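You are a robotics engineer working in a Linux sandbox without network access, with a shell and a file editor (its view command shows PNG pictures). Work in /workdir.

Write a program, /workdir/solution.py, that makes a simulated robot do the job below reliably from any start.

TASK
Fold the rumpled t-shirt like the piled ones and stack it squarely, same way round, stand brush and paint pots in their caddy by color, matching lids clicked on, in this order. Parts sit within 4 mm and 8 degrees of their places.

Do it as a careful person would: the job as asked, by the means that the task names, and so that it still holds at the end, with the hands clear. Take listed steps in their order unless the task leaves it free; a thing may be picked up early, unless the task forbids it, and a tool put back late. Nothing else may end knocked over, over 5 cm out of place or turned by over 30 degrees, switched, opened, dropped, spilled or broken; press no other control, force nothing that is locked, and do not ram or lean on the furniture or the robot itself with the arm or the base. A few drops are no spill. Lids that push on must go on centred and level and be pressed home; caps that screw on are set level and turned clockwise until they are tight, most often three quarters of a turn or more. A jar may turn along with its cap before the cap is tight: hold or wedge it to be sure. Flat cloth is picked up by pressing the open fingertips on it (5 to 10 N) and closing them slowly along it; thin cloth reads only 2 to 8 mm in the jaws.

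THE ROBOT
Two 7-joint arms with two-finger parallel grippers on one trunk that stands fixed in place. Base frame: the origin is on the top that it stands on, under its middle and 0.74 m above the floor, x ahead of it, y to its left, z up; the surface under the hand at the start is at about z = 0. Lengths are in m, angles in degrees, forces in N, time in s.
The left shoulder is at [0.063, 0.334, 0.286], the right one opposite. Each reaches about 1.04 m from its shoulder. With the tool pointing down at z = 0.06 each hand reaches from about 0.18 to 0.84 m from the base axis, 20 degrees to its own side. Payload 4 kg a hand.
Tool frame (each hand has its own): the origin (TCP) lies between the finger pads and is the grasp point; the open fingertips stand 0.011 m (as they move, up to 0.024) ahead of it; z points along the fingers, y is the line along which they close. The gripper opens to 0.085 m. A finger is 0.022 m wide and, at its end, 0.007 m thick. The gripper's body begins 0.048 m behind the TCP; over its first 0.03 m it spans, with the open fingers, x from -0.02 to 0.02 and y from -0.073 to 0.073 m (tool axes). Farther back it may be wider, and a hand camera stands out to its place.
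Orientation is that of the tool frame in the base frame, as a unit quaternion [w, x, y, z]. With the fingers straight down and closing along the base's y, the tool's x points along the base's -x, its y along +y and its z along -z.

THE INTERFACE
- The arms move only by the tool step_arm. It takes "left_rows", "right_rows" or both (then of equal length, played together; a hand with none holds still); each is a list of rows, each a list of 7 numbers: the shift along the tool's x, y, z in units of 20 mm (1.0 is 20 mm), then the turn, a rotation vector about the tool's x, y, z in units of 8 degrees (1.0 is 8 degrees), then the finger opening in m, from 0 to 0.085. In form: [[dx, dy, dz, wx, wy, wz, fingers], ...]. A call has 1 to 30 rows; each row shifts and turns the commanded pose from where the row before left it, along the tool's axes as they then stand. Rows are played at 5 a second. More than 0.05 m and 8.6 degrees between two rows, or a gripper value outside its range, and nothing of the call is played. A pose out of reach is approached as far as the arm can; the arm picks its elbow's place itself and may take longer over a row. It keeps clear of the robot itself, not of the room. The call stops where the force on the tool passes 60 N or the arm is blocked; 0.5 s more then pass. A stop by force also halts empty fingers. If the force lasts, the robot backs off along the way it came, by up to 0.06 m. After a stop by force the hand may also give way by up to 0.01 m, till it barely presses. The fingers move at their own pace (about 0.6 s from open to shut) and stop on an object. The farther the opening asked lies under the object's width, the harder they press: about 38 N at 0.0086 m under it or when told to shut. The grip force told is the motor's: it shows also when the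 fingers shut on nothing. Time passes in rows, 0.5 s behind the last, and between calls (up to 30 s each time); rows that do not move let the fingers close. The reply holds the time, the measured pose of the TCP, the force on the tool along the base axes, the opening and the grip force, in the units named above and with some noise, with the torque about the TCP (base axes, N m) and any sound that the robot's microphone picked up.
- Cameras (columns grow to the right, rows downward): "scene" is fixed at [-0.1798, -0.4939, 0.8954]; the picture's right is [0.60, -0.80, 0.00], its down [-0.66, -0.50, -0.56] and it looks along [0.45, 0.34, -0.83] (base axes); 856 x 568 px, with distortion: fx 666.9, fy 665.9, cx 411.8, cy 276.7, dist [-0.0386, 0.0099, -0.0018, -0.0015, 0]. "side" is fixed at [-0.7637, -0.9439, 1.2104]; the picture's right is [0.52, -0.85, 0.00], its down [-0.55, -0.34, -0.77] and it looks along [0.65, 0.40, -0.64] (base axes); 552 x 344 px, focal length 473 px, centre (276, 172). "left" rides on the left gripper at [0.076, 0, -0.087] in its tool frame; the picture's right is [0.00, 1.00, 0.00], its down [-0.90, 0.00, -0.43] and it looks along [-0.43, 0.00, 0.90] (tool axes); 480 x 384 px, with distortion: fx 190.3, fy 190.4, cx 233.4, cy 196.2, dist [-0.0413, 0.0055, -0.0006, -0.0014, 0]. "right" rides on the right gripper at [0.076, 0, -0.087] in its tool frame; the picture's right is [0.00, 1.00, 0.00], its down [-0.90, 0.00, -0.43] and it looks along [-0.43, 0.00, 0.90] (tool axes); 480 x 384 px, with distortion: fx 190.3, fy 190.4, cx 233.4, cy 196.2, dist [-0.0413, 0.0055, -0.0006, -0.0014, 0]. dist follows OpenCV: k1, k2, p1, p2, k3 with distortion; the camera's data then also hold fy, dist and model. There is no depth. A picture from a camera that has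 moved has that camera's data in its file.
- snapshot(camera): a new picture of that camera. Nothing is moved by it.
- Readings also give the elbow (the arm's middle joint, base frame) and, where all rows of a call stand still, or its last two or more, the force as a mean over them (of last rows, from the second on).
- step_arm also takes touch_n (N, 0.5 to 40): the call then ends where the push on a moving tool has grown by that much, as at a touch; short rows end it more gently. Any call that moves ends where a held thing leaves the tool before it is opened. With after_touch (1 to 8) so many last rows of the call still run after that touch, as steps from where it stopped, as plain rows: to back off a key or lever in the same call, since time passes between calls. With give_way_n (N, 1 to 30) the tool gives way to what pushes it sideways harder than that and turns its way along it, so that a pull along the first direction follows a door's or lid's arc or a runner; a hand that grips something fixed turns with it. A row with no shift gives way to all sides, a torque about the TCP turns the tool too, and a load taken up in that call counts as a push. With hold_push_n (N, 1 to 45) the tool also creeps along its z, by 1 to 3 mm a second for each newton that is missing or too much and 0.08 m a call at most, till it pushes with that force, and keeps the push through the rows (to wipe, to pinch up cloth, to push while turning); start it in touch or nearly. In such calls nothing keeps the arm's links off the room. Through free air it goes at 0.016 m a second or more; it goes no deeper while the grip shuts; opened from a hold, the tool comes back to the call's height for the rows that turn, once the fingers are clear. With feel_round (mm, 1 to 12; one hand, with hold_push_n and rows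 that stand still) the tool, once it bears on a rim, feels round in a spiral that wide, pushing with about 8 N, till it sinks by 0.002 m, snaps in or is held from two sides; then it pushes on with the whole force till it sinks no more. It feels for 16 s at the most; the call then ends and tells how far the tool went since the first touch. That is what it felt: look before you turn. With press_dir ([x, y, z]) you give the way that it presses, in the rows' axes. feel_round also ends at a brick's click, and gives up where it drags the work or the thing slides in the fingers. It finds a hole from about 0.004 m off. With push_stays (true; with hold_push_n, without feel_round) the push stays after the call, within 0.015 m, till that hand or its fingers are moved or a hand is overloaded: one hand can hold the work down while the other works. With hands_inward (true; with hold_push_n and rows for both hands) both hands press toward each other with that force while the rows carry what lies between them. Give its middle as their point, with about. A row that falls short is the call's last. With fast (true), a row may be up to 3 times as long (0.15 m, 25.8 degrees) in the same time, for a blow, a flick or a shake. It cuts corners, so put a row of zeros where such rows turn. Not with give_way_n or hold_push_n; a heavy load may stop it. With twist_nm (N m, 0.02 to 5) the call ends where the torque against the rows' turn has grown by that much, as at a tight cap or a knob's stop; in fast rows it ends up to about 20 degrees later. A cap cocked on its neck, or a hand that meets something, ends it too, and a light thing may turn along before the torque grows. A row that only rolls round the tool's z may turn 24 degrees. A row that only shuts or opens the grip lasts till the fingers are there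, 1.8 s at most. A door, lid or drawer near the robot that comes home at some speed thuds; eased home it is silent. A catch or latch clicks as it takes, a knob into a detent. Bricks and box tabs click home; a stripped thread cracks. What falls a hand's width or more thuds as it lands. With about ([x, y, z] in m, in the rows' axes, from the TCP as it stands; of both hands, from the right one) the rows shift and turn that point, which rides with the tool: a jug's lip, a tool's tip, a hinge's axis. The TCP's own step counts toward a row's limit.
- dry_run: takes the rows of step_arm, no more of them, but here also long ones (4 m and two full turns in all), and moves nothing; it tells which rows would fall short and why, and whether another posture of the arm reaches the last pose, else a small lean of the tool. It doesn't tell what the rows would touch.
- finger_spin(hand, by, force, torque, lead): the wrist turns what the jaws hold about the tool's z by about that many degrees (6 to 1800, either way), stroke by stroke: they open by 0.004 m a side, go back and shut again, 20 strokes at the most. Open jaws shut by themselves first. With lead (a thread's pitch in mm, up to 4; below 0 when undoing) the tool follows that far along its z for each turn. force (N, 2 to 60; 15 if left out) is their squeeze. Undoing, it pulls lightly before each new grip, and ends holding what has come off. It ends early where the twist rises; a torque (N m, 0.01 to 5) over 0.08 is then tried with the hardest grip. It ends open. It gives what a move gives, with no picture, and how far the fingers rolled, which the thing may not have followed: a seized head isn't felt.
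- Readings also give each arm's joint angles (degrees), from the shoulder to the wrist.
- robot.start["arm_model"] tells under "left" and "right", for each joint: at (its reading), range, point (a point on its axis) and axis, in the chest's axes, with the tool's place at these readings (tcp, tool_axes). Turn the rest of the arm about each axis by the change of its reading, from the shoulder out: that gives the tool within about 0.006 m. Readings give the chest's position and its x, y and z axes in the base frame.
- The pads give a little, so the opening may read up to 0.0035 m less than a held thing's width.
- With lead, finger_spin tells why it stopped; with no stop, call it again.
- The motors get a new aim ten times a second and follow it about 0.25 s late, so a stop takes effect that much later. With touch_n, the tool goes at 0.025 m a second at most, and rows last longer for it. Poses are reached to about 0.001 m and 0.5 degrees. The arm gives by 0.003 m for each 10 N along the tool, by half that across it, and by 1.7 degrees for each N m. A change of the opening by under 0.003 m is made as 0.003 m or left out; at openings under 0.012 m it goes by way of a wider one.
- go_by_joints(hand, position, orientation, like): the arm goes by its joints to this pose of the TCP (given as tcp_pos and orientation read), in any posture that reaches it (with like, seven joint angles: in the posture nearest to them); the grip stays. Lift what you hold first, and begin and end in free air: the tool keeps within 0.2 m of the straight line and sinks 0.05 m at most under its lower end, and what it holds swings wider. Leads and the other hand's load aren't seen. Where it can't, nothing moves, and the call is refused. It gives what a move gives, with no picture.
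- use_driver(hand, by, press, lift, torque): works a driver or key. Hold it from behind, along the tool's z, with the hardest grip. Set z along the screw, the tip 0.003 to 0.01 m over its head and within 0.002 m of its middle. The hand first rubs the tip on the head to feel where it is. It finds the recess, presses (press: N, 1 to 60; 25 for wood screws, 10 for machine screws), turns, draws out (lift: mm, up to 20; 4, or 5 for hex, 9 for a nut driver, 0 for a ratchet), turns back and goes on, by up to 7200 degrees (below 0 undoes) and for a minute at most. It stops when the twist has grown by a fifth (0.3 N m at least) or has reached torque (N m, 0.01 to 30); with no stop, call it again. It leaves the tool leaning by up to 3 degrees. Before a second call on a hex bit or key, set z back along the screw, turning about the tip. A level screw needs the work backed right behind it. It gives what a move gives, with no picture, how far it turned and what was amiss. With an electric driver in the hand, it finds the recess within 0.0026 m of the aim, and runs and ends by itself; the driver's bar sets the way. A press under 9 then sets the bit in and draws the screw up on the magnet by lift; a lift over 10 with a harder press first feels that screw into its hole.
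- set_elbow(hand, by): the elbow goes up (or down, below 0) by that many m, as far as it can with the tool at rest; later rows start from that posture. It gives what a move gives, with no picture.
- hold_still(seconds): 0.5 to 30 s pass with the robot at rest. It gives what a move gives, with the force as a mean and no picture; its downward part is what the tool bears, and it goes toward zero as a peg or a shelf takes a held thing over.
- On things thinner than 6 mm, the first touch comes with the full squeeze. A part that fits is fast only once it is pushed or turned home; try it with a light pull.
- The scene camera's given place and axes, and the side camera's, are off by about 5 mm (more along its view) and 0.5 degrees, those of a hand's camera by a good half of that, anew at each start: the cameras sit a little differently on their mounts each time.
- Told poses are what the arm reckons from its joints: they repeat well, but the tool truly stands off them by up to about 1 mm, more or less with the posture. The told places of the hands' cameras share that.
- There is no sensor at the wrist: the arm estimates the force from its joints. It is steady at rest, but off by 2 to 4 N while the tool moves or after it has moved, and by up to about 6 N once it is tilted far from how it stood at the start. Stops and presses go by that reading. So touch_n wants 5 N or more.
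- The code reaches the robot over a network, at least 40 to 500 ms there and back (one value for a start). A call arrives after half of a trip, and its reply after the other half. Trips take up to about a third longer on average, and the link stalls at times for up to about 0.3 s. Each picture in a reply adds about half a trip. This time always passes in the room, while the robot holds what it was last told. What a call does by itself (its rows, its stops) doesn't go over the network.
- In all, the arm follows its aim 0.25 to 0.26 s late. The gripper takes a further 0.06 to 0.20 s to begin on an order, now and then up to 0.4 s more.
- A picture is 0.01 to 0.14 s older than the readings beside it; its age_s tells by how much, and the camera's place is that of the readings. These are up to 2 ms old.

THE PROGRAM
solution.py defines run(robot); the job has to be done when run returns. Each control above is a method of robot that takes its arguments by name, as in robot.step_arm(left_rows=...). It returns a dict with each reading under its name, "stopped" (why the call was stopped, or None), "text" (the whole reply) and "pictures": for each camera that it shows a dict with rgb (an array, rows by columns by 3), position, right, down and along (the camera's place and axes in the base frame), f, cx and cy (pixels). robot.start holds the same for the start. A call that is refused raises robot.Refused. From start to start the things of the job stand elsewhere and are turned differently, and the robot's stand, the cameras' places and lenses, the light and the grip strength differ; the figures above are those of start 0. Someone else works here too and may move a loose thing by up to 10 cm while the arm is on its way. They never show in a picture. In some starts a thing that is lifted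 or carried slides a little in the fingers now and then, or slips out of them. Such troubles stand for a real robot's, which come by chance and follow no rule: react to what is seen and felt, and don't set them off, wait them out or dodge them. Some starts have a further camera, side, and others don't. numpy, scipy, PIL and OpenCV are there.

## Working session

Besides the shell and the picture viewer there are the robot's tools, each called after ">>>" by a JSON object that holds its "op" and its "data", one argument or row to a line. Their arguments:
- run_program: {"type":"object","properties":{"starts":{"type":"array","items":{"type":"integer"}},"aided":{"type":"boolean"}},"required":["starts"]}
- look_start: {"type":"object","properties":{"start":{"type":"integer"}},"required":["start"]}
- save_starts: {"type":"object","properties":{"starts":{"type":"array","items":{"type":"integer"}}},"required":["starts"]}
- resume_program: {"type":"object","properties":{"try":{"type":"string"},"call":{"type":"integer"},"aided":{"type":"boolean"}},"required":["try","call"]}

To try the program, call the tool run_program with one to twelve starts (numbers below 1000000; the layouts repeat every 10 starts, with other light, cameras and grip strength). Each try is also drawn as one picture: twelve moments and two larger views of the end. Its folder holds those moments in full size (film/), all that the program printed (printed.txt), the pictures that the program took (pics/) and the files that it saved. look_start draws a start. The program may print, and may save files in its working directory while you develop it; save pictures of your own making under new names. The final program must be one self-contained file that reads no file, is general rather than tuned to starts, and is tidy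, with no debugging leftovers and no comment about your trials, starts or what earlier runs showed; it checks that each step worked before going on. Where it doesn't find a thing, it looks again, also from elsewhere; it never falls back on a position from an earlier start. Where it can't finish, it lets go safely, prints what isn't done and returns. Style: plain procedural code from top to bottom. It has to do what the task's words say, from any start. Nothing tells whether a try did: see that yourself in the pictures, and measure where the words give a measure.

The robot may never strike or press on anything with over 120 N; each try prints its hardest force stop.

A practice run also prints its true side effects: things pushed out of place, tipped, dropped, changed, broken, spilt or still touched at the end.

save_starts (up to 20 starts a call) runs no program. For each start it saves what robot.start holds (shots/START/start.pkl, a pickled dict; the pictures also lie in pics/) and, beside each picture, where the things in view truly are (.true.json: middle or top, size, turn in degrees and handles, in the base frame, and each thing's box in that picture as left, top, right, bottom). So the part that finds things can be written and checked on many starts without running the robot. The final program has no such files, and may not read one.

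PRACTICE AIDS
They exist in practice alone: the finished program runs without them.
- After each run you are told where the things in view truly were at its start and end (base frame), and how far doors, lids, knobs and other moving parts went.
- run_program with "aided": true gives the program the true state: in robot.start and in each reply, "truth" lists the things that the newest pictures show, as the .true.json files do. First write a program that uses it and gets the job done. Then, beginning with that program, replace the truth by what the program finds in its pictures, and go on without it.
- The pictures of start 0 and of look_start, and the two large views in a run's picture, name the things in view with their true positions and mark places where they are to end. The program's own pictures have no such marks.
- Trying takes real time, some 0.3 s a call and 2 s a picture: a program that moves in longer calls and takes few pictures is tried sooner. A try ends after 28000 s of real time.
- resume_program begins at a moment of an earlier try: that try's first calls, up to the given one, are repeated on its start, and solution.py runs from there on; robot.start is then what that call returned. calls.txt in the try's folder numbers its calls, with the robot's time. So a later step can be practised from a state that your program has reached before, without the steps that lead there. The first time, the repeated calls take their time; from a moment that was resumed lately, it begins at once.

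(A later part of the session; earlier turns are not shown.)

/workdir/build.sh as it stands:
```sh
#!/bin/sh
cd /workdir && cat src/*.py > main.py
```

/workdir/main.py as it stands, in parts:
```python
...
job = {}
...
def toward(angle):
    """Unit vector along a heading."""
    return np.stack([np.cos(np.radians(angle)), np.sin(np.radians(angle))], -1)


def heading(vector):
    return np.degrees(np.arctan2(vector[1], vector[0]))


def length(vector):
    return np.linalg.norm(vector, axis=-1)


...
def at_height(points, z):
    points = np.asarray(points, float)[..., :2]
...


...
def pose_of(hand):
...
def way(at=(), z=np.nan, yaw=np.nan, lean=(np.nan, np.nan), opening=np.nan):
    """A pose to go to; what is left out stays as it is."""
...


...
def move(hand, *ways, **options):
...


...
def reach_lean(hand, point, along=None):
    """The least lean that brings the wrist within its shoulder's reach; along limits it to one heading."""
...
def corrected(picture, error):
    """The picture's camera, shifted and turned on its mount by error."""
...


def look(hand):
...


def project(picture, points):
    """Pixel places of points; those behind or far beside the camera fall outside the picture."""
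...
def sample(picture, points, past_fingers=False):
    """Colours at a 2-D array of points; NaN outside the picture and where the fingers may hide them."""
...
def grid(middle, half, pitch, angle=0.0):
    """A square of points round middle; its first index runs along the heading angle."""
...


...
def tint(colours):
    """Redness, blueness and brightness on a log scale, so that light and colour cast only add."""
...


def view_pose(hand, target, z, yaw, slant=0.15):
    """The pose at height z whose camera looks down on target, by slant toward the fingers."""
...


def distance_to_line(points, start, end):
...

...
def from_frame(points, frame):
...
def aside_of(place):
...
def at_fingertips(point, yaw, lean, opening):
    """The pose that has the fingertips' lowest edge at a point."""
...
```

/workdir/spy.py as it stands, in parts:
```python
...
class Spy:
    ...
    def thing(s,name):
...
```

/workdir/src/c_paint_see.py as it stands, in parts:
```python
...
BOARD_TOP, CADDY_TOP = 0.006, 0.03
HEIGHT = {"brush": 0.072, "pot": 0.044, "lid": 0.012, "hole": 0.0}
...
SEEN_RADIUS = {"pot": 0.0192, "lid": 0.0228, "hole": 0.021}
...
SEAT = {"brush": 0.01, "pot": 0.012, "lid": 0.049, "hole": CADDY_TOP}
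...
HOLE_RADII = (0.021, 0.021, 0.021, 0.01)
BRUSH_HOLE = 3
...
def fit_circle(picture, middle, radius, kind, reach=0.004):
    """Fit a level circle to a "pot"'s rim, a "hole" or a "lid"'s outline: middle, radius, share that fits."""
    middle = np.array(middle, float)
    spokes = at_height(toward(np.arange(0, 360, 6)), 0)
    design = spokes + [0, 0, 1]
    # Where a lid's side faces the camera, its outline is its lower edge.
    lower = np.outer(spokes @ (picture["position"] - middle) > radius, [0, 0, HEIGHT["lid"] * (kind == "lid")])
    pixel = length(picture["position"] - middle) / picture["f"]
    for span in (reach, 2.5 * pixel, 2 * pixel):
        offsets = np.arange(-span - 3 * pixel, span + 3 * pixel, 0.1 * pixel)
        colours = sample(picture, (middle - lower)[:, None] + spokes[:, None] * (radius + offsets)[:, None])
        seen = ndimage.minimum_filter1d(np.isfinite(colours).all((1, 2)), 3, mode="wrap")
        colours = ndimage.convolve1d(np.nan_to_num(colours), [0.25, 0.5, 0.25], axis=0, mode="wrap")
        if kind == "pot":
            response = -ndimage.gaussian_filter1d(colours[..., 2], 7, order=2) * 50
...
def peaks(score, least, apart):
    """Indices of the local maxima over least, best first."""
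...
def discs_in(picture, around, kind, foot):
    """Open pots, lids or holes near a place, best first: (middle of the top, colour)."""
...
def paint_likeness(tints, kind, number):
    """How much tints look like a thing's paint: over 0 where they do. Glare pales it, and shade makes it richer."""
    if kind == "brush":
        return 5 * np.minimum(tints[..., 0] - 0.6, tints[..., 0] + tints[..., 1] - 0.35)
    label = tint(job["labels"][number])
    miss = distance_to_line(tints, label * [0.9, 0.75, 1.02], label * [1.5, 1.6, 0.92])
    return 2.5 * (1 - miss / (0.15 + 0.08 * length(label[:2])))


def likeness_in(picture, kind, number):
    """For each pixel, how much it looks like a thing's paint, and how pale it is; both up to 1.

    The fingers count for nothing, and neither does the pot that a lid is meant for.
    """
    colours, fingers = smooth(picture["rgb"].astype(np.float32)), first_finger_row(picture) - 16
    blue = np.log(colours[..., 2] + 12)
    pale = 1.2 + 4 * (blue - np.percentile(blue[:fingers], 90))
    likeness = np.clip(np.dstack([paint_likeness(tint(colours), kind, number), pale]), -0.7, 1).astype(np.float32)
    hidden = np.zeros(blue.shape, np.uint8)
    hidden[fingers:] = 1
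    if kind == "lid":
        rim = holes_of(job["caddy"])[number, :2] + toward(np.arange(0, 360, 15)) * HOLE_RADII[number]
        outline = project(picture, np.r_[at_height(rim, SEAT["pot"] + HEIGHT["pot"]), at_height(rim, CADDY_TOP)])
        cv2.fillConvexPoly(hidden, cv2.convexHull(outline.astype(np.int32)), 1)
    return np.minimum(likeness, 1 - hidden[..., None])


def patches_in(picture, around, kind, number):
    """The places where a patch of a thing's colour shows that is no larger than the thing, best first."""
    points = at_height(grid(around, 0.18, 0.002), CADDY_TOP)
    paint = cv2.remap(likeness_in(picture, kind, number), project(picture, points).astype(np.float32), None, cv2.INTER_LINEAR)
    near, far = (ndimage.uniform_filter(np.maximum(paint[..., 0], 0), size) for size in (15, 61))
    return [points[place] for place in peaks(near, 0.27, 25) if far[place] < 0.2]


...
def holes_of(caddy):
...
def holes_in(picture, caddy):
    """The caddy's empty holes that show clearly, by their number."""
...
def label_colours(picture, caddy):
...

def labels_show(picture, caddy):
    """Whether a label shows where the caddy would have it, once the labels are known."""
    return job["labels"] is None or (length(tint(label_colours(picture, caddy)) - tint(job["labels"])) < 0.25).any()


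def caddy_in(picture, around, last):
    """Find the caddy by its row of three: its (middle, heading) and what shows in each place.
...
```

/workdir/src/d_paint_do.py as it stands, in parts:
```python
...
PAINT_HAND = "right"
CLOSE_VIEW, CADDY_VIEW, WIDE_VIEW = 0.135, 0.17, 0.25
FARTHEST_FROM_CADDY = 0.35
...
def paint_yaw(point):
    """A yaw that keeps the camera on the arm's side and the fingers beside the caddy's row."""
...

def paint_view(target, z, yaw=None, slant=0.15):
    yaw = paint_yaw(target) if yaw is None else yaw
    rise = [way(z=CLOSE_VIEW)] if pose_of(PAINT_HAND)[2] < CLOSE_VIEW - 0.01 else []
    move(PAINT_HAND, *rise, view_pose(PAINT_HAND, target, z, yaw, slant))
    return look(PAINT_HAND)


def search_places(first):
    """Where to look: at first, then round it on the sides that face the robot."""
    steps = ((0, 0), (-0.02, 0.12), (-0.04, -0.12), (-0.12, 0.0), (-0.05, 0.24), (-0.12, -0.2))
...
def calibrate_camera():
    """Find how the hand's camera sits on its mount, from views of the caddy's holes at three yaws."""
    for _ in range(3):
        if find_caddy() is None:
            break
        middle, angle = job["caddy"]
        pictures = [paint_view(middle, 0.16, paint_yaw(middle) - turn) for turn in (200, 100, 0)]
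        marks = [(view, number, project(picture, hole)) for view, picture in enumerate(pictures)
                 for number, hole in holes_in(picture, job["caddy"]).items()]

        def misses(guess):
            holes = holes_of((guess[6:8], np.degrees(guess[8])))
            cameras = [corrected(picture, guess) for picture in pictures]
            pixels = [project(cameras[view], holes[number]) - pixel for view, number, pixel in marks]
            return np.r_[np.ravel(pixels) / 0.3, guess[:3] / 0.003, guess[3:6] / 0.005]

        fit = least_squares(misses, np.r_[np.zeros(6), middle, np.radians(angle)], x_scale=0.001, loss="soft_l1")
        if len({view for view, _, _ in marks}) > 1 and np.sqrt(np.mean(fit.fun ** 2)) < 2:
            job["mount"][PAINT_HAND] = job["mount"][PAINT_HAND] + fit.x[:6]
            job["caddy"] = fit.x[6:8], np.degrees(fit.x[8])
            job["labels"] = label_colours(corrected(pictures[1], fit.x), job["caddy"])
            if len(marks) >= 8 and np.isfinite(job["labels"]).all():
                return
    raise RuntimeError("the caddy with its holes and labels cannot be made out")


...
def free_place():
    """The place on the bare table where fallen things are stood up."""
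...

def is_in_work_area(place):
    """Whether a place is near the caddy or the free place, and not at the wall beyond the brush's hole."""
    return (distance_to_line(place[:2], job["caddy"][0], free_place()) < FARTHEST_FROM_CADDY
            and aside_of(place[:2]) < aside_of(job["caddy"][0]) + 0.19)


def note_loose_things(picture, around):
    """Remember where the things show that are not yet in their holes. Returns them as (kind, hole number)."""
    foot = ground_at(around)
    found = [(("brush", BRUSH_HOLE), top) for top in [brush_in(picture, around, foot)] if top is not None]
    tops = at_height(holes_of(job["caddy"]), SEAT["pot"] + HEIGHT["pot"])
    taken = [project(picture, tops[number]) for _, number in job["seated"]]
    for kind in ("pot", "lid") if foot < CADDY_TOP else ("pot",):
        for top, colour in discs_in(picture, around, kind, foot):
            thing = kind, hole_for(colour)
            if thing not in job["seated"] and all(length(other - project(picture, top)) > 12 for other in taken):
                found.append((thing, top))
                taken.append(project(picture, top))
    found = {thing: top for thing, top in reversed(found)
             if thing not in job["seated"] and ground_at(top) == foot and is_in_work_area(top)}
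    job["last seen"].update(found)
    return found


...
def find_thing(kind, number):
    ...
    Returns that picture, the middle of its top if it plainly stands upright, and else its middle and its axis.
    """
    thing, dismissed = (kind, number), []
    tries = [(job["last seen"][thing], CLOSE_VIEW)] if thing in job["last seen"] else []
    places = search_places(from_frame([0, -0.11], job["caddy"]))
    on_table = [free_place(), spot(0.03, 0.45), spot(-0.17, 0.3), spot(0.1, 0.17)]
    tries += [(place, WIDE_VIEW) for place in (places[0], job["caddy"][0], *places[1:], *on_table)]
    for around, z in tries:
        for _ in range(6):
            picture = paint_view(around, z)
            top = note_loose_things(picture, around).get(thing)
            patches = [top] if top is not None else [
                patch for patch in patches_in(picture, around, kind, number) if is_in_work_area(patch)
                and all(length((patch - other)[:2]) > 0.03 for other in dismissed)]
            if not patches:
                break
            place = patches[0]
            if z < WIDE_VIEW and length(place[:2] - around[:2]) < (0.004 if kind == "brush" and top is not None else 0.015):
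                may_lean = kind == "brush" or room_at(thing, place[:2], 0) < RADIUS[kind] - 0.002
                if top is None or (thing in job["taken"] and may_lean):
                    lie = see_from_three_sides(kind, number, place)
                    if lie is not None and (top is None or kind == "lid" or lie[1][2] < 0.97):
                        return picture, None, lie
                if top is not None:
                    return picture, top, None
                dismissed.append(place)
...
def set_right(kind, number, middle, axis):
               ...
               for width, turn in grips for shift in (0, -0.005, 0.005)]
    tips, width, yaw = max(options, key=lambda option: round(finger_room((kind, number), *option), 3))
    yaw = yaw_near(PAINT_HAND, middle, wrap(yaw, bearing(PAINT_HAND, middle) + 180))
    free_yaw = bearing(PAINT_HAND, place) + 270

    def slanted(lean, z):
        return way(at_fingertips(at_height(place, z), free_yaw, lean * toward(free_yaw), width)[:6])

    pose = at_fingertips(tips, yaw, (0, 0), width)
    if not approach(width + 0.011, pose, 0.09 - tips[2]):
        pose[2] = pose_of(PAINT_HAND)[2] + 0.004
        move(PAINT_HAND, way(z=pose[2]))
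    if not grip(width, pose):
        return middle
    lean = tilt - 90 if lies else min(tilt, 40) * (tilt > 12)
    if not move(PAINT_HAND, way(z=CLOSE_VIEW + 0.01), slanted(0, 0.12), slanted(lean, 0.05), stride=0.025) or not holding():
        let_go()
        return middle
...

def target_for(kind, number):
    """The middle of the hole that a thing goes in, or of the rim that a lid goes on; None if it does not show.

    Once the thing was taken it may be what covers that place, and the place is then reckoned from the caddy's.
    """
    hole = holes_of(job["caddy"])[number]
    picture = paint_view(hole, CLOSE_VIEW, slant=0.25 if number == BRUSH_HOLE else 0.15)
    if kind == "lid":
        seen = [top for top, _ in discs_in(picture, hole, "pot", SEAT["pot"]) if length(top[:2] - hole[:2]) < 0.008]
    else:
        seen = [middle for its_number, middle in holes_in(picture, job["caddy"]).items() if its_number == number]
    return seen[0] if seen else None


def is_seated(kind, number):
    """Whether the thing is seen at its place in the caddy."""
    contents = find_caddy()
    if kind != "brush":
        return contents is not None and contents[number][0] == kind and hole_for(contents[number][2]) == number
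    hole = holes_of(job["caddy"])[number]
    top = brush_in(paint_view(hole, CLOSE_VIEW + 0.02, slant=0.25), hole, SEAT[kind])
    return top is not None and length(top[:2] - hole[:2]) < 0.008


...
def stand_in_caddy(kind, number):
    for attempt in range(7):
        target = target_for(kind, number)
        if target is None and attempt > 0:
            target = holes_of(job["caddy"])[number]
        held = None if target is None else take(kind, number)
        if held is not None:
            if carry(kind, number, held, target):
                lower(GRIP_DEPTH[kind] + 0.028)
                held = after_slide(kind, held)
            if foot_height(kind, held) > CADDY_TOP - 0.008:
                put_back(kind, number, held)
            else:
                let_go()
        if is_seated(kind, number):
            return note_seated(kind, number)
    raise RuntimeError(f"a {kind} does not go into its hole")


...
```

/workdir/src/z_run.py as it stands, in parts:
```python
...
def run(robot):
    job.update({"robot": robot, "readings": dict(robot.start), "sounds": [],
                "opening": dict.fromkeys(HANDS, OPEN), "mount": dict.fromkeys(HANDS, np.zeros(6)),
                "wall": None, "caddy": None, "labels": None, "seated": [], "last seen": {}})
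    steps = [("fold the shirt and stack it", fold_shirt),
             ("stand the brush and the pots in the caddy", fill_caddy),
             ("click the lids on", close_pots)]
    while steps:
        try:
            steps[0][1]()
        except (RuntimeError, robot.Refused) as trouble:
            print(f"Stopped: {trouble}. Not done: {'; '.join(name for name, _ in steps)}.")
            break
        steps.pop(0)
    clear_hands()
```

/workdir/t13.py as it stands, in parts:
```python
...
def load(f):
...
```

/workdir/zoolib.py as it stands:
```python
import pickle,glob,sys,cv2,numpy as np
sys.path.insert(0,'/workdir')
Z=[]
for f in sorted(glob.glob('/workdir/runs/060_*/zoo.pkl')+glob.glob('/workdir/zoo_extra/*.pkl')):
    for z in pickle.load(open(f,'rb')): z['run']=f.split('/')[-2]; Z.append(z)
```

View /workdir/v/z.png

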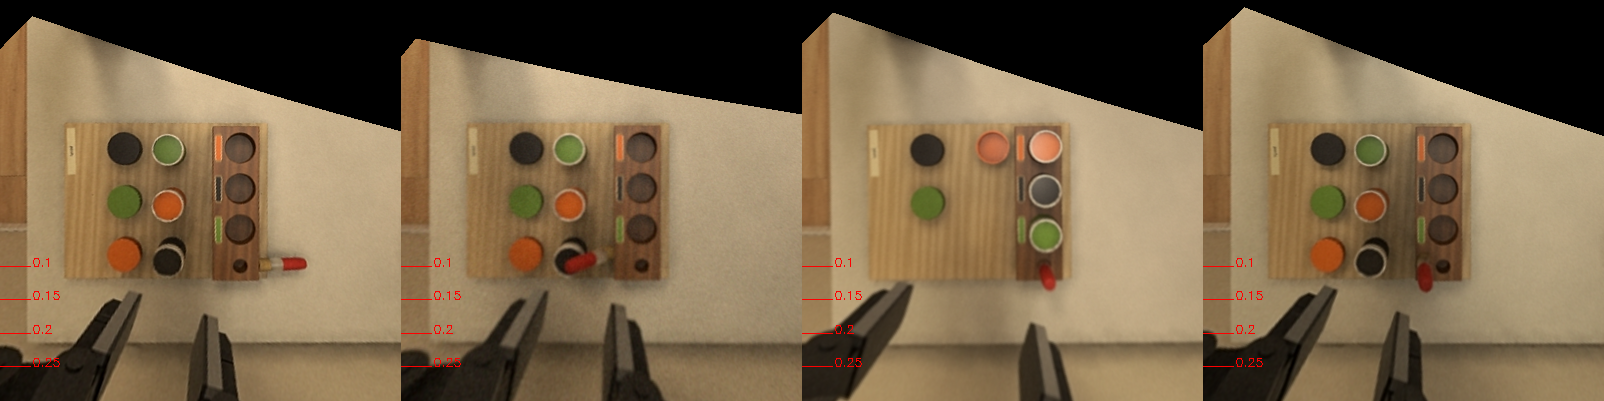

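View /workdir/v/y.png

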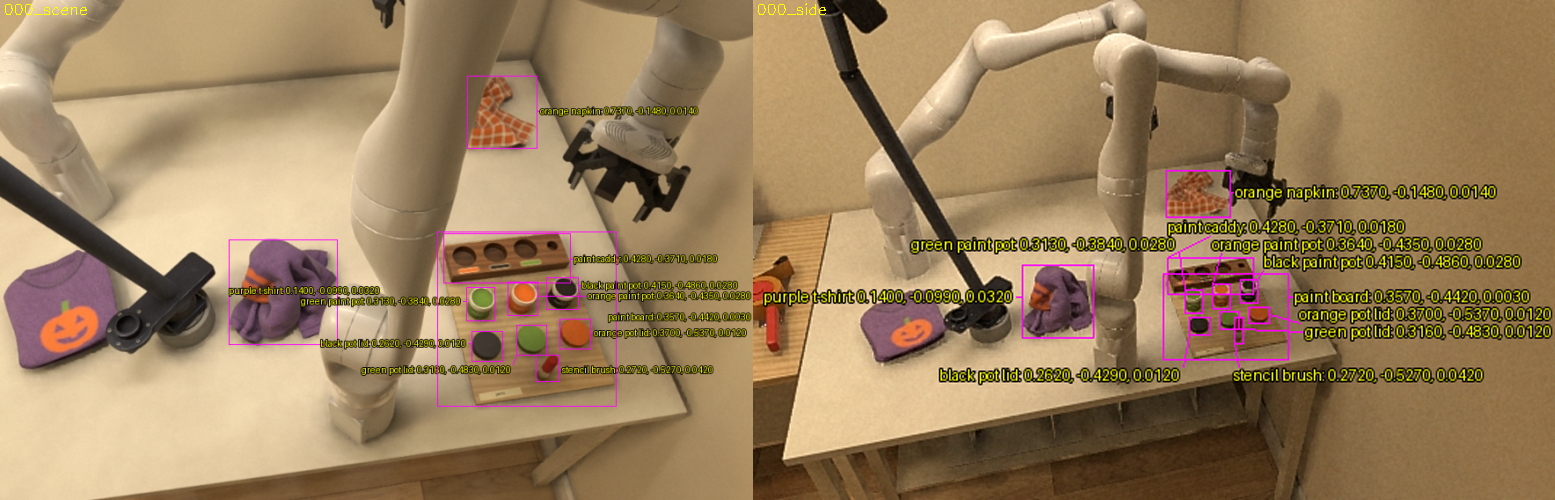

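```bash
cd /workdir; python3 - <<'EOF'
p='src/c_paint_see.py'; s=open(p).read()
s=s.replace('''    if kind == "lid":
        rim = holes_of(job["caddy"])[number, :2] + toward(np.arange(0, 360, 15)) * HOLE_RADII[number]
        outline = project(picture, np.r_[at_height(rim, SEAT["pot"] + HEIGHT["pot"]), at_height(rim, CADDY_TOP)])
''','''    top = at_height(holes_of(job["caddy"])[number], SEAT["pot"] + HEIGHT["pot"])
    if kind == "lid" and fit_circle(picture, top, SEEN_RADIUS["pot"], "pot")[2] > 0.42:
        rim = top[:2] + toward(np.arange(0, 360, 15)) * HOLE_RADII[number]
        outline = project(picture, np.r_[at_height(rim, top[2]), at_height(rim, CADDY_TOP)])
''')
s=s.replace("The fingers count for nothing, and neither does the pot that a lid is meant for.","The fingers count for nothing, and neither does the open pot that a lid is meant for.")
s=s.replace('''is no larger than the thing, best first."""''','''is no larger than the thing."""''')
open(p,'w').write(s)

p='src/d_paint_do.py'; s=open(p).read()
s=s.replace('''def paint_view(target, z, yaw=None, slant=0.15):
    yaw = paint_yaw(target) if yaw is None else yaw
    rise = [way(z=CLOSE_VIEW)] if pose_of(PAINT_HAND)[2] < CLOSE_VIEW - 0.01 else []
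    move(PAINT_HAND, *rise, view_pose(PAINT_HAND, target, z, yaw, slant))
    return look(PAINT_HAND)
''','''def paint_view(target, z, yaw=None, slant=0.15):
    """A picture of a place from above. The hand keeps off the wall that stands beyond the caddy."""
    view = view_pose(PAINT_HAND, target, z, paint_yaw(target) if yaw is None else yaw, slant)
    if job["caddy"] is not None:
        view[:2] -= toward(job["wall"][1] - 90) * max(aside_of(view[:2]) - aside_of(job["caddy"][0]) - 0.16, 0)
    rise = [way(z=CLOSE_VIEW)] if pose_of(PAINT_HAND)[2] < CLOSE_VIEW - 0.01 else []
    move(PAINT_HAND, *rise, view)
    return look(PAINT_HAND)
''')
a=s.index('def is_in_work_area('); b=s.index('def note_loose_things(')
s=s[:a]+'''def is_in_work_area(place):
    return distance_to_line(place[:2], job["caddy"][0], free_place()) < FARTHEST_FROM_CADDY


'''+s[b:]
s=s.replace("            place = patches[0]\n","            place = min(patches, key=lambda patch: length(patch[:2] - around[:2]))\n")
s=s.replace("    pose = at_fingertips(tips, yaw, (0, 0), width)\n","    pose = at_fingertips(tips, yaw, reach_lean(PAINT_HAND, middle), width)\n")

a=s.index('def target_for('); b=s.index('def is_seated(')
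s=s[:a]+'''def target_for(kind, number, attempt):
    """The middle of the hole that a thing goes in, or of the rim that a lid goes on.

    If that does not show, it is None at first, and is reckoned from the caddy's place once that was looked for anew.
    """
    hole = holes_of(job["caddy"])[number]
    picture = paint_view(hole, CLOSE_VIEW, slant=0.25 if number == BRUSH_HOLE else 0.15)
    if kind != "lid":
        return holes_in(picture, job["caddy"]).get(number, hole if attempt else None)
    rims = [top for top, _ in discs_in(picture, hole, "pot", SEAT["pot"]) if length(top[:2] - hole[:2]) < 0.008]
    return rims[0] if rims else at_height(hole, SEAT["pot"] + HEIGHT["pot"]) if attempt else None


'''+s[b:]
s=s.replace('''    for attempt in range(7):
        target = target_for(kind, number)
        if target is None and attempt > 0:
            target = holes_of(job["caddy"])[number]
''','''    for attempt in range(10):
        target = target_for(kind, number, attempt)
''')
s=s.replace('''    for _ in range(6):
        target = target_for("lid", number)
''','''    for attempt in range(10):
        target = target_for("lid", number, attempt)
''')
open(p,'w').write(s)
p='src/z_run.py'; s=open(p).read()
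s=s.replace('''"seated": [], "last seen": {}})''','''"seated": [], "last seen": {}, "taken": set()})''')
open(p,'w').write(s)
EOF
./build.sh
cat > t39.py <<'EOF'
from t13 import *
import glob,pickle
np.set_printoptions(precision=3,suppress=True,linewidth=200)
fs=sorted(glob.glob('runs/059_start211/pics/*right.png'))
from zoolib import Z
job.update(Z[0]['job'])
# caddy and labels of that run
for f in fs[:12]:
    p=load(f); job['labels']=None
    c,_=caddy_in(p,p['position'][:2],None)
    if c is not None and p['position'][2]<0.27:
        job['caddy']=c; job['labels']=label_colours(p,c); print(f,c,job['labels']); break
for f in fs[-26:]:
    p=load(f)
    print(f[-13:],p['position'],[q[:2] for q in patches_in(p,p['position'][:2]+0.04*toward(heading(p['along'])),'pot',0)][:4])
EOF
python3 t39.py; (python3 t34.py 0 > /tmp/o0 2>&1 ; tail -3 /tmp/o0)
```

```text
runs/059_start211/pics/097_right.png (array([ 0.395, -0.407]), np.float64(-45.103989423055516)) [[252.619 114.911  49.442]
 [ 73.798  45.103  29.466]
 [124.167 109.153  34.914]]
174_right.png [ 0.406 -0.061  0.337] [array([ 0.604, -0.148])]
176_right.png [ 0.287 -0.155  0.339] [array([ 0.311, -0.332])]
178_right.png [0.252 0.093 0.337] []
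180_right.png [ 0.562 -0.075  0.339] []
182_right.png [ 0.71  -0.111  0.217] [array([ 0.745, -0.127])]
190_right.png [ 0.345 -0.373  0.258] [array([ 0.334, -0.353]), array([ 0.336, -0.497])]
193_right.png [ 0.37  -0.36   0.337] [array([ 0.332, -0.354]), array([ 0.34 , -0.474])]
195_right.png [ 0.375 -0.239  0.337] [array([ 0.385, -0.421]), array([ 0.569, -0.175]), array([ 0.569, -0.173]), array([ 0.569, -0.171])]
197_right.png [ 0.304 -0.47   0.336] [array([ 0.415, -0.393]), array([ 0.431, -0.461])]
199_right.png [ 0.253 -0.335  0.337] [array([ 0.317, -0.464]), array([ 0.239, -0.498]), array([ 0.231, -0.524])]
201_right.png [ 0.374 -0.117  0.338] [array([ 0.324, -0.333]), array([ 0.568, -0.165]), array([ 0.568, -0.163]), array([ 0.57 , -0.165])]
205_right.png [ 0.227 -0.505  0.338] [array([ 0.328, -0.364]), array([ 0.416, -0.394]), array([ 0.224, -0.554]), array([ 0.188, -0.488])]
208_right.png [ 0.328 -0.317  0.223] [array([ 0.334, -0.357])]
210_right.png [ 0.711 -0.109  0.217] []
212_right.png [ 0.293 -0.439  0.334] [array([ 0.35 , -0.352]), array([ 0.416, -0.392]), array([ 0.432, -0.462]), array([ 0.454, -0.434])]
214_right.png [ 0.369 -0.361  0.338] [array([ 0.333, -0.355]), array([ 0.245, -0.537])]
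216_right.png [ 0.335 -0.326  0.337] [array([ 0.332, -0.358]), array([ 0.334, -0.508])]
220_right.png [ 0.213 -0.508  0.338] [array([ 0.33 , -0.368]), array([ 0.4 , -0.42]), array([ 0.222, -0.552])]
223_right.png [ 0.189 -0.376  0.337] [array([ 0.387, -0.42 ]), array([ 0.227, -0.534]), array([ 0.193, -0.488])]
225_right.png [ 0.372 -0.207  0.339] []
227_right.png [ 0.12  -0.547  0.337] []
229_right.png [ 0.408 -0.062  0.334] [array([ 0.606, -0.15 ])]
231_right.png [ 0.575 -0.141  0.222] []
233_right.png [ 0.286 -0.152  0.337] []
236_right.png [0.252 0.092 0.338] []
238_right.png [ 0.563 -0.077  0.337] []
    print('%2d'%i,kind,number,'wide',*show(z['pics'][0],P),'| close',*show(z['pics'][1],P2),'| err',((m-c)*1000).round(),'tilt %d/%d'%(np.degrees(np.arccos(ax[2])),tt),'share',job['dbg'])
                                                                                                                                                                                ~~~^^^^^^^
KeyError: 'dbg'
```

```bash
cd /workdir; cat >> t39.py <<'EOF'
ims=[]
for n in (174,182,195,199,205,212,220,223):
    p=load('runs/059_start211/pics/%03d_right.png'%n); im=p['rgb'].copy(); L=likeness_in(p,'pot',0)
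    for q in patches_in(p,p['position'][:2]+0.04*toward(heading(p['along'])),'pot',0): cv2.circle(im,project(p,q).astype(int),9,(0,0,255),1)
    ims.append(np.vstack([im[:240],np.dstack([(L[:240,:,0]+1)*127,(L[:240,:,1]+1)*60,0*L[:240,:,0]]).astype(np.uint8)]))
cv2.imwrite('v/z.png',np.vstack([np.hstack(ims[:4]),np.hstack(ims[4:])])[...,::-1])
EOF
python3 t39.py >/dev/null
```

```text
(no output)
```

View /workdir/v/z.png

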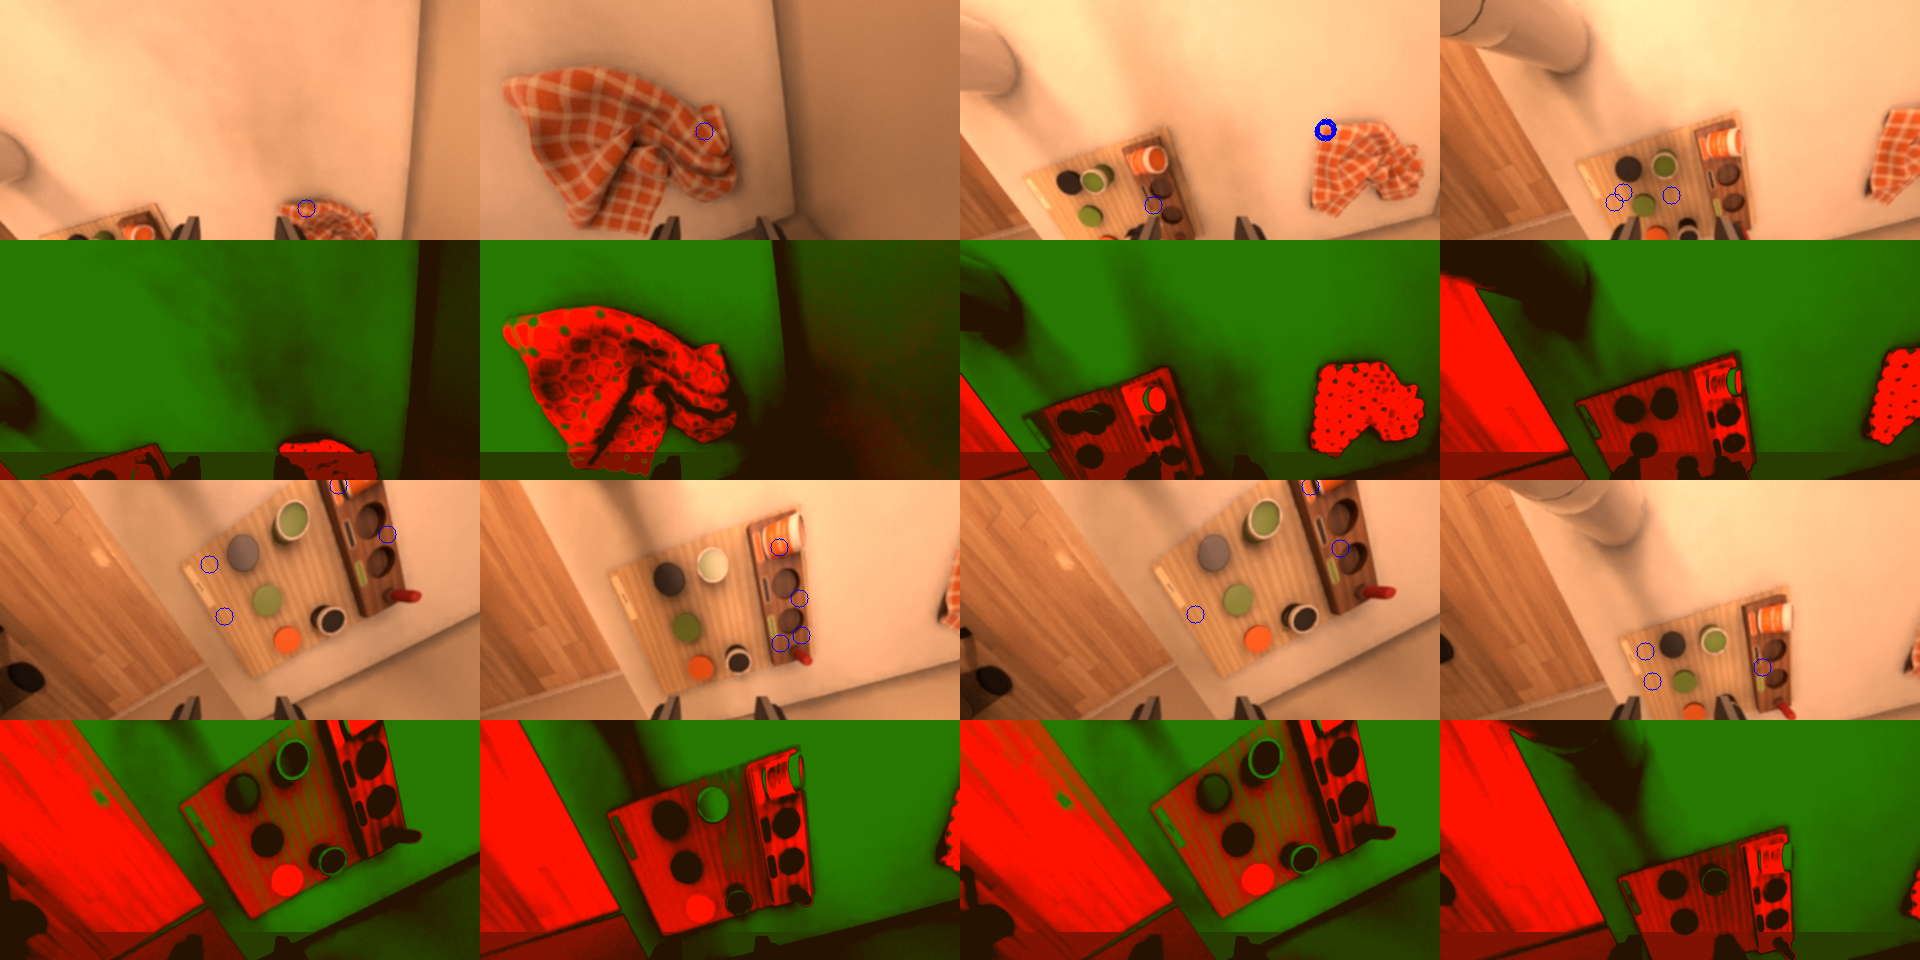

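```bash
cd /workdir; cat > t40.py <<'EOF'
from t13 import *
import glob,pickle,os
np.set_printoptions(precision=2,suppress=True,linewidth=220)
from zoolib import Z
job.update(Z[0]['job'])
out={}
for run in sorted(glob.glob('runs/059_*')+glob.glob('runs/055_*')):
    fs=sorted(glob.glob(run+'/pics/*right.png'))
    ps=[]
    for f in fs[1:14]:
        d=json.load(open(f[:-4]+'.json'))
        if abs(d['position'][2]-0.247)<0.006: ps.append(f)
    if len(ps)<3: print(run,'none'); continue
    job['labels']=None
    p=load(ps[2]); c,_=caddy_in(p,p['position'][:2],None)
    if c is None: print(run,'nocaddy'); continue
    q=load(ps[1]); labels=label_colours(q,c); job['caddy']=c; job['labels']=labels
    T=lambda pic,at,z,h=0.005: np.nanmedian(tint(sample(pic,at_height(grid(from_frame(at,c),h,0.001),z))).reshape(-1,3),0)
    L=lambda t:'%5.2f'%paint_likeness(t,'pot',0)
    board,cad,lid,paint=T(p,[0,-0.055],0.006),T(p,[0.07,-0.018],0.03,0.003),T(p,[0.072,-0.15],0.018),T(p,[0.0,-0.09],0.045)
    print(run[5:],'label',labels[0].round(),tint(labels[0]),'board',board,L(board),'caddy',cad,L(cad),'lid',lid,L(lid),'paint',paint,L(paint))
EOF
python3 t40.py 2>/dev/null
```

```text
055_start173 label [156. 107.  71.] [ 0.34 -0.37  1.91] board [ 0.23 -0.39  1.96]  0.81 caddy [ 0.43 -0.52  1.71]  1.28 lid [ 0.74 -0.93  1.77] -2.89 paint [ 0.74 -1.02  1.87] -4.16
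055_start174 label [187.  98.  48.] [ 0.59 -0.61  1.88] board [ 0.19 -0.35  1.9 ] -1.62 caddy [ 0.36 -0.49  1.65] -1.10 lid [ 0.69 -0.88  1.7 ]  0.97 paint [ 0.7 -1.   1.8]  0.57
055_start175 label [197. 115.  69.] [ 0.5  -0.44  1.94] board [ 0.19 -0.33  1.95] -0.72 caddy [ 0.37 -0.45  1.7 ] -0.91 lid [ 0.71 -0.89  1.8 ]  0.15 paint [ 0.7  -0.97  1.87] -0.91
055_start176 label [207. 110.  60.] [ 0.58 -0.53  1.92] board [ 0.23 -0.37  1.89] -1.05 caddy [ 0.41 -0.49  1.64] -1.39 lid [ 0.73 -0.95  1.76]  0.49 paint [ 0.73 -1.    1.83]  0.03
055_start177 label [176.  88.  42.] [ 0.63 -0.62  1.84] board [ 0.2  -0.31  1.85] -2.09 caddy [ 0.39 -0.46  1.65] -0.79 lid [ 0.72 -0.92  1.78]  0.90 paint [ 0.72 -0.92  1.77]  0.86
055_start178 label [131.  88.  52.] [ 0.35 -0.46  1.84] board [ 0.23 -0.37  1.93]  1.23 caddy [ 0.42 -0.49  1.68]  1.01 lid [ 0.74 -0.93  1.8 ] -1.46 paint [ 0.74 -1.01  1.85] -2.33
055_start179 label [114.  84.  57.] [ 0.27 -0.33  1.82] board [ 0.17 -0.31  1.86]  1.13 caddy [ 0.36 -0.45  1.67]  1.75 lid [ 0.69 -0.92  1.8 ] -4.32 paint [ 0.69 -0.92  1.79] -4.27
055_start180 label [194. 102.  53.] [ 0.59 -0.56  1.89] board [ 0.19 -0.31  1.93] -1.69 caddy [ 0.37 -0.44  1.68] -1.00 lid [ 0.7  -0.87  1.79]  0.94 paint [ 0.7  -0.92  1.85]  0.36
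055_start181 label [220. 114.  56.] [ 0.61 -0.61  1.93] board [ 0.21 -0.34  1.88] -1.77 caddy [ 0.39 -0.48  1.65] -1.62 lid [ 0.71 -0.89  1.74]  0.74 paint [ 0.72 -0.98  1.81]  0.64
055_start182 label [176.  85.  38.] [ 0.66 -0.67  1.83] board [ 0.23 -0.34  1.84] -1.97 caddy [ 0.42 -0.5   1.65] -0.63 lid [ 0.76 -0.97  1.77]  0.91 paint [ 0.75 -0.97  1.75]  0.91
055_start187 label [178.  89.  41.] [ 0.64 -0.64  1.84] board [ 0.22 -0.33  1.9 ] -1.88 caddy [ 0.4  -0.46  1.68] -0.50 lid [ 0.73 -0.94  1.82]  0.83 paint [ 0.73 -0.96  1.81]  0.69
055_start189 label [184.  97.  49.] [ 0.58 -0.58  1.88] board [ 0.18 -0.31  1.86] -1.76 caddy [ 0.37 -0.47  1.66] -0.98 lid [ 0.71 -0.95  1.8 ]  0.71 paint [ 0.7  -0.93  1.78]  0.81
059_start203 label [233. 116.  54.] [ 0.65 -0.66  1.94] board [ 0.24 -0.38  1.93] -1.62 caddy [ 0.44 -0.5   1.66] -1.36 lid [ 0.74 -0.9   1.72]  0.64 paint [ 0.76 -1.02  1.82]  0.74
059_start204 label [140. 100.  64.] [ 0.3  -0.39  1.89] board [ 0.18 -0.34  1.95]  1.15 caddy [ 0.38 -0.48  1.68]  0.80 lid [ 0.69 -0.86  1.74] -1.82 paint [ 0.71 -0.99  1.83] -3.47
059_start205 label [185.  97.  48.] [ 0.59 -0.6   1.88] board [ 0.21 -0.34  1.92] -1.40 caddy [ 0.4  -0.45  1.69] -0.49 lid [ 0.72 -0.91  1.8 ]  1.19 paint [ 0.71 -0.95  1.86]  0.61
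059_start206 label [181.  97.  52.] [ 0.57 -0.54  1.88] board [ 0.23 -0.33  1.91] -0.99 caddy [ 0.41 -0.45  1.65] -0.80 lid [ 0.74 -0.91  1.75]  1.01 paint [ 0.74 -0.96  1.83]  0.34
059_start207 label [174.  90.  43.] [ 0.6  -0.61  1.85] board [ 0.18 -0.32  1.86] -1.92 caddy [ 0.38 -0.46  1.67] -0.62 lid [ 0.7  -0.91  1.8 ]  0.94 paint [ 0.69 -0.92  1.79]  0.87
059_start208 label [180.  93.  48.] [ 0.61 -0.56  1.86] board [ 0.2  -0.29  1.91] -1.76 caddy [ 0.39 -0.42  1.68] -0.66 lid [ 0.71 -0.85  1.78]  0.88 paint [ 0.71 -0.9   1.83]  0.36
059_start209 label [195. 102.  49.] [ 0.59 -0.63  1.9 ] board [ 0.22 -0.35  1.92] -1.38 caddy [ 0.4  -0.48  1.74] -0.21 lid [ 0.73 -0.96  1.87]  0.96 paint [ 0.73 -0.95  1.84]  1.13
059_start210 label [175.  90.  44.] [ 0.6  -0.6   1.85] board [ 0.2  -0.32  1.91] -1.75 caddy [ 0.39 -0.45  1.66] -0.66 lid [ 0.72 -0.91  1.78]  1.08 paint [ 0.7  -0.96  1.84]  0.36
059_start211 label [255. 137.  70.] [ 0.58 -0.6   2.  ] board [ 0.45 -0.47  1.96]  1.26 caddy [ 0.64 -0.58  1.72] -0.41 lid [ 0.96 -1.01  1.8 ]  1.31 paint [ 0.91 -1.1   1.87]  0.84
059_start212 label [178.  90.  43.] [ 0.62 -0.62  1.85] board [ 0.19 -0.34  1.89] -1.85 caddy [ 0.38 -0.47  1.68] -0.62 lid [ 0.72 -0.97  1.82]  0.53 paint [ 0.71 -0.96  1.81]  0.63
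059_start213 label [211. 107.  50.] [ 0.63 -0.65  1.91] board [ 0.22 -0.37  1.93] -1.58 caddy [ 0.4  -0.49  1.7 ] -0.93 lid [ 0.72 -0.93  1.75]  0.95 paint [ 0.73 -0.99  1.85]  0.72
059_start214 label [142. 100.  61.] [ 0.32 -0.43  1.89] board [ 0.22 -0.36  1.92]  1.42 caddy [ 0.4  -0.47  1.66]  0.37 lid [ 0.73 -0.91  1.72] -1.77 paint [ 0.73 -1.02  1.81] -2.94
```

```bash
cd /workdir; python3 - <<'EOF'
p='src/c_paint_see.py'; s=open(p).read()
s=s.replace('''    return 2.5 * (1 - miss / (0.15 + 0.08 * length(label[:2])))
''','''    return np.minimum(2.5 * (1 - miss / (0.15 + 0.08 * length(label[:2]))), 10 * distance_to_line(tints, *job["woods"]) - 1.6)
''')
s=s.replace('''    near, far = (ndimage.uniform_filter(np.maximum(paint[..., 0], 0), size) for size in (15, 61))
    return [points[place] for place in peaks(near, 0.27, 25) if far[place] < 0.2]
''','''    blobs = ndimage.label(ndimage.binary_closing(paint[..., 0] > 0, iterations=2))[0]
    small = np.bincount(blobs.ravel())[blobs] * 0.002 ** 2 < 0.005
    return [points[place] for place in peaks(ndimage.uniform_filter(np.maximum(paint[..., 0], 0) * small, 15), 0.27, 25)]
''')
s=s.replace('''def labels_show(''','''def wood_tints(picture, caddy):
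    """The tints of the board beside the caddy, and of the caddy's top beside the brush's hole."""
    patches = [at_height(from_frame(grid(middle, 0.004, 0.001) * stretch, caddy), z)
               for middle, stretch, z in (((0, -0.052), (20, 1), BOARD_TOP), ((0.085, -0.018), 1, CADDY_TOP))]
    return [np.median(tint(sample(picture, patch)), (0, 1)) for patch in patches]


def labels_show(''')
open(p,'w').write(s)
p='src/d_paint_do.py'; s=open(p).read()
s=s.replace('''            job["labels"] = label_colours(corrected(pictures[1], fit.x), job["caddy"])
            if len(marks) >= 8 and np.isfinite(job["labels"]).all():
''','''            job["labels"] = label_colours(corrected(pictures[1], fit.x), job["caddy"])
            job["woods"] = wood_tints(corrected(pictures[2], fit.x), job["caddy"])
            if len(marks) >= 8 and np.isfinite([*job["labels"], *job["woods"]]).all():
''')
open(p,'w').write(s)
EOF
./build.sh
cat > calib.py <<'EOF'
"""dev: replay the calibration of a run offline"""
from t13 import *
import main,glob
def calibrate(run):
    fs=sorted(glob.glob(run+'/pics/*right.png'))
    ps=[f for f in fs[1:14] if abs(json.load(open(f[:-4]+'.json'))['position'][2]-0.247)<0.006][:3]
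    job.update(labels=None,mount={'right':np.zeros(6)})
    p=load(ps[2]); job['caddy'],_=caddy_in(p,p['position'][:2],None)
    it=iter(ps*3); pv,fc=main.paint_view,main.find_caddy
    main.paint_view=lambda *a: corrected(load(next(it)),job['mount']['right']); main.find_caddy=lambda:1
    main.calibrate_camera(); main.paint_view,main.find_caddy=pv,fc
    return fs
EOF
cat > t40.py <<'EOF'
from calib import *
np.set_printoptions(precision=2,suppress=True,linewidth=220)
for run in sorted(glob.glob('runs/059_*')+glob.glob('runs/055_*')):
    calibrate(run); print(run[5:],'labels',*tint(job['labels']),'woods',*job['woods'])
EOF
python3 t40.py 2>&1 | tail -30
```

```text
055_start173 labels [ 0.62 -0.64  1.95] [ 0.14 -0.23  1.64] [-0.09 -0.93  1.9 ] woods [ 0.23 -0.39  1.96] [ 0.44 -0.54  1.69]
055_start174 labels [ 0.59 -0.61  1.87] [ 0.11 -0.2   1.55] [-0.15 -0.87  1.83] woods [ 0.19 -0.34  1.9 ] [ 0.38 -0.5   1.63]
055_start175 labels [ 0.59 -0.59  1.9 ] [ 0.11 -0.16  1.59] [-0.14 -0.83  1.85] woods [ 0.19 -0.33  1.95] [ 0.4  -0.45  1.66]
055_start176 labels [ 0.64 -0.65  1.91] [ 0.15 -0.22  1.57] [-0.12 -0.91  1.87] woods [ 0.23 -0.37  1.9 ] [ 0.42 -0.51  1.62]
055_start177 labels [ 0.63 -0.63  1.84] [ 0.13 -0.19  1.51] [-0.11 -0.83  1.81] woods [ 0.19 -0.31  1.86] [ 0.4  -0.48  1.62]
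055_start178 labels [ 0.64 -0.64  1.94] [ 0.17 -0.24  1.61] [-0.11 -0.87  1.9 ] woods [ 0.23 -0.37  1.93] [ 0.42 -0.51  1.66]
055_start179 labels [ 0.6  -0.6   1.83] [ 0.09 -0.16  1.53] [-0.15 -0.85  1.79] woods [ 0.17 -0.31  1.86] [ 0.36 -0.47  1.63]
055_start180 labels [ 0.6  -0.58  1.89] [ 0.09 -0.12  1.56] [-0.16 -0.82  1.85] woods [ 0.18 -0.31  1.94] [ 0.37 -0.45  1.65]
055_start181 labels [ 0.61 -0.61  1.94] [ 0.11 -0.19  1.62] [-0.13 -0.87  1.88] woods [ 0.2  -0.34  1.89] [ 0.39 -0.49  1.63]
055_start182 labels [ 0.66 -0.67  1.82] [ 0.17 -0.23  1.51] [-0.08 -0.87  1.81] woods [ 0.22 -0.35  1.84] [ 0.43 -0.52  1.62]
055_start187 labels [ 0.64 -0.64  1.84] [ 0.15 -0.23  1.5 ] [-0.1  -0.88  1.79] woods [ 0.22 -0.33  1.9 ] [ 0.4  -0.49  1.65]
055_start189 labels [ 0.59 -0.58  1.86] [ 0.12 -0.19  1.54] [-0.14 -0.82  1.83] woods [ 0.18 -0.31  1.87] [ 0.37 -0.47  1.63]
059_start203 labels [ 0.65 -0.67  1.93] [ 0.18 -0.26  1.58] [-0.08 -0.9   1.88] woods [ 0.24 -0.37  1.93] [ 0.44 -0.55  1.63]
059_start204 labels [ 0.6  -0.62  1.92] [ 0.1  -0.19  1.58] [-0.14 -0.85  1.87] woods [ 0.19 -0.34  1.94] [ 0.39 -0.5   1.65]
059_start205 labels [ 0.61 -0.6   1.87] [ 0.12 -0.16  1.55] [-0.14 -0.87  1.84] woods [ 0.19 -0.33  1.94] [ 0.38 -0.48  1.68]
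059_start206 labels [ 0.63 -0.61  1.85] [ 0.13 -0.17  1.54] [-0.1  -0.87  1.79] woods [ 0.22 -0.33  1.92] [ 0.43 -0.48  1.62]
059_start207 labels [ 0.61 -0.62  1.85] [ 0.12 -0.18  1.53] [-0.15 -0.85  1.83] woods [ 0.18 -0.32  1.87] [ 0.38 -0.47  1.64]
059_start208 labels [ 0.61 -0.56  1.86] [ 0.12 -0.15  1.54] [-0.15 -0.82  1.84] woods [ 0.2  -0.29  1.91] [ 0.4  -0.44  1.65]
059_start209 labels [ 0.64 -0.67  1.88] [ 0.15 -0.22  1.55] [-0.11 -0.9   1.86] woods [ 0.22 -0.36  1.93] [ 0.41 -0.51  1.71]
059_start210 labels [ 0.61 -0.6   1.85] [ 0.11 -0.17  1.52] [-0.15 -0.86  1.81] woods [ 0.2  -0.33  1.92] [ 0.39 -0.47  1.65]
059_start211 labels [ 0.66 -0.72  1.96] [ 0.42 -0.35  1.63] [ 0.13 -0.99  1.9 ] woods [ 0.45 -0.46  1.97] [ 0.65 -0.62  1.7 ]
059_start212 labels [ 0.61 -0.63  1.85] [ 0.11 -0.22  1.51] [-0.13 -0.9   1.78] woods [ 0.19 -0.34  1.9 ] [ 0.39 -0.5   1.64]
059_start213 labels [ 0.63 -0.65  1.91] [ 0.12 -0.22  1.58] [-0.12 -0.92  1.86] woods [ 0.22 -0.37  1.94] [ 0.42 -0.5   1.67]
059_start214 labels [ 0.64 -0.63  1.88] [ 0.14 -0.2   1.55] [-0.11 -0.9   1.83] woods [ 0.22 -0.36  1.92] [ 0.4  -0.52  1.63]
```

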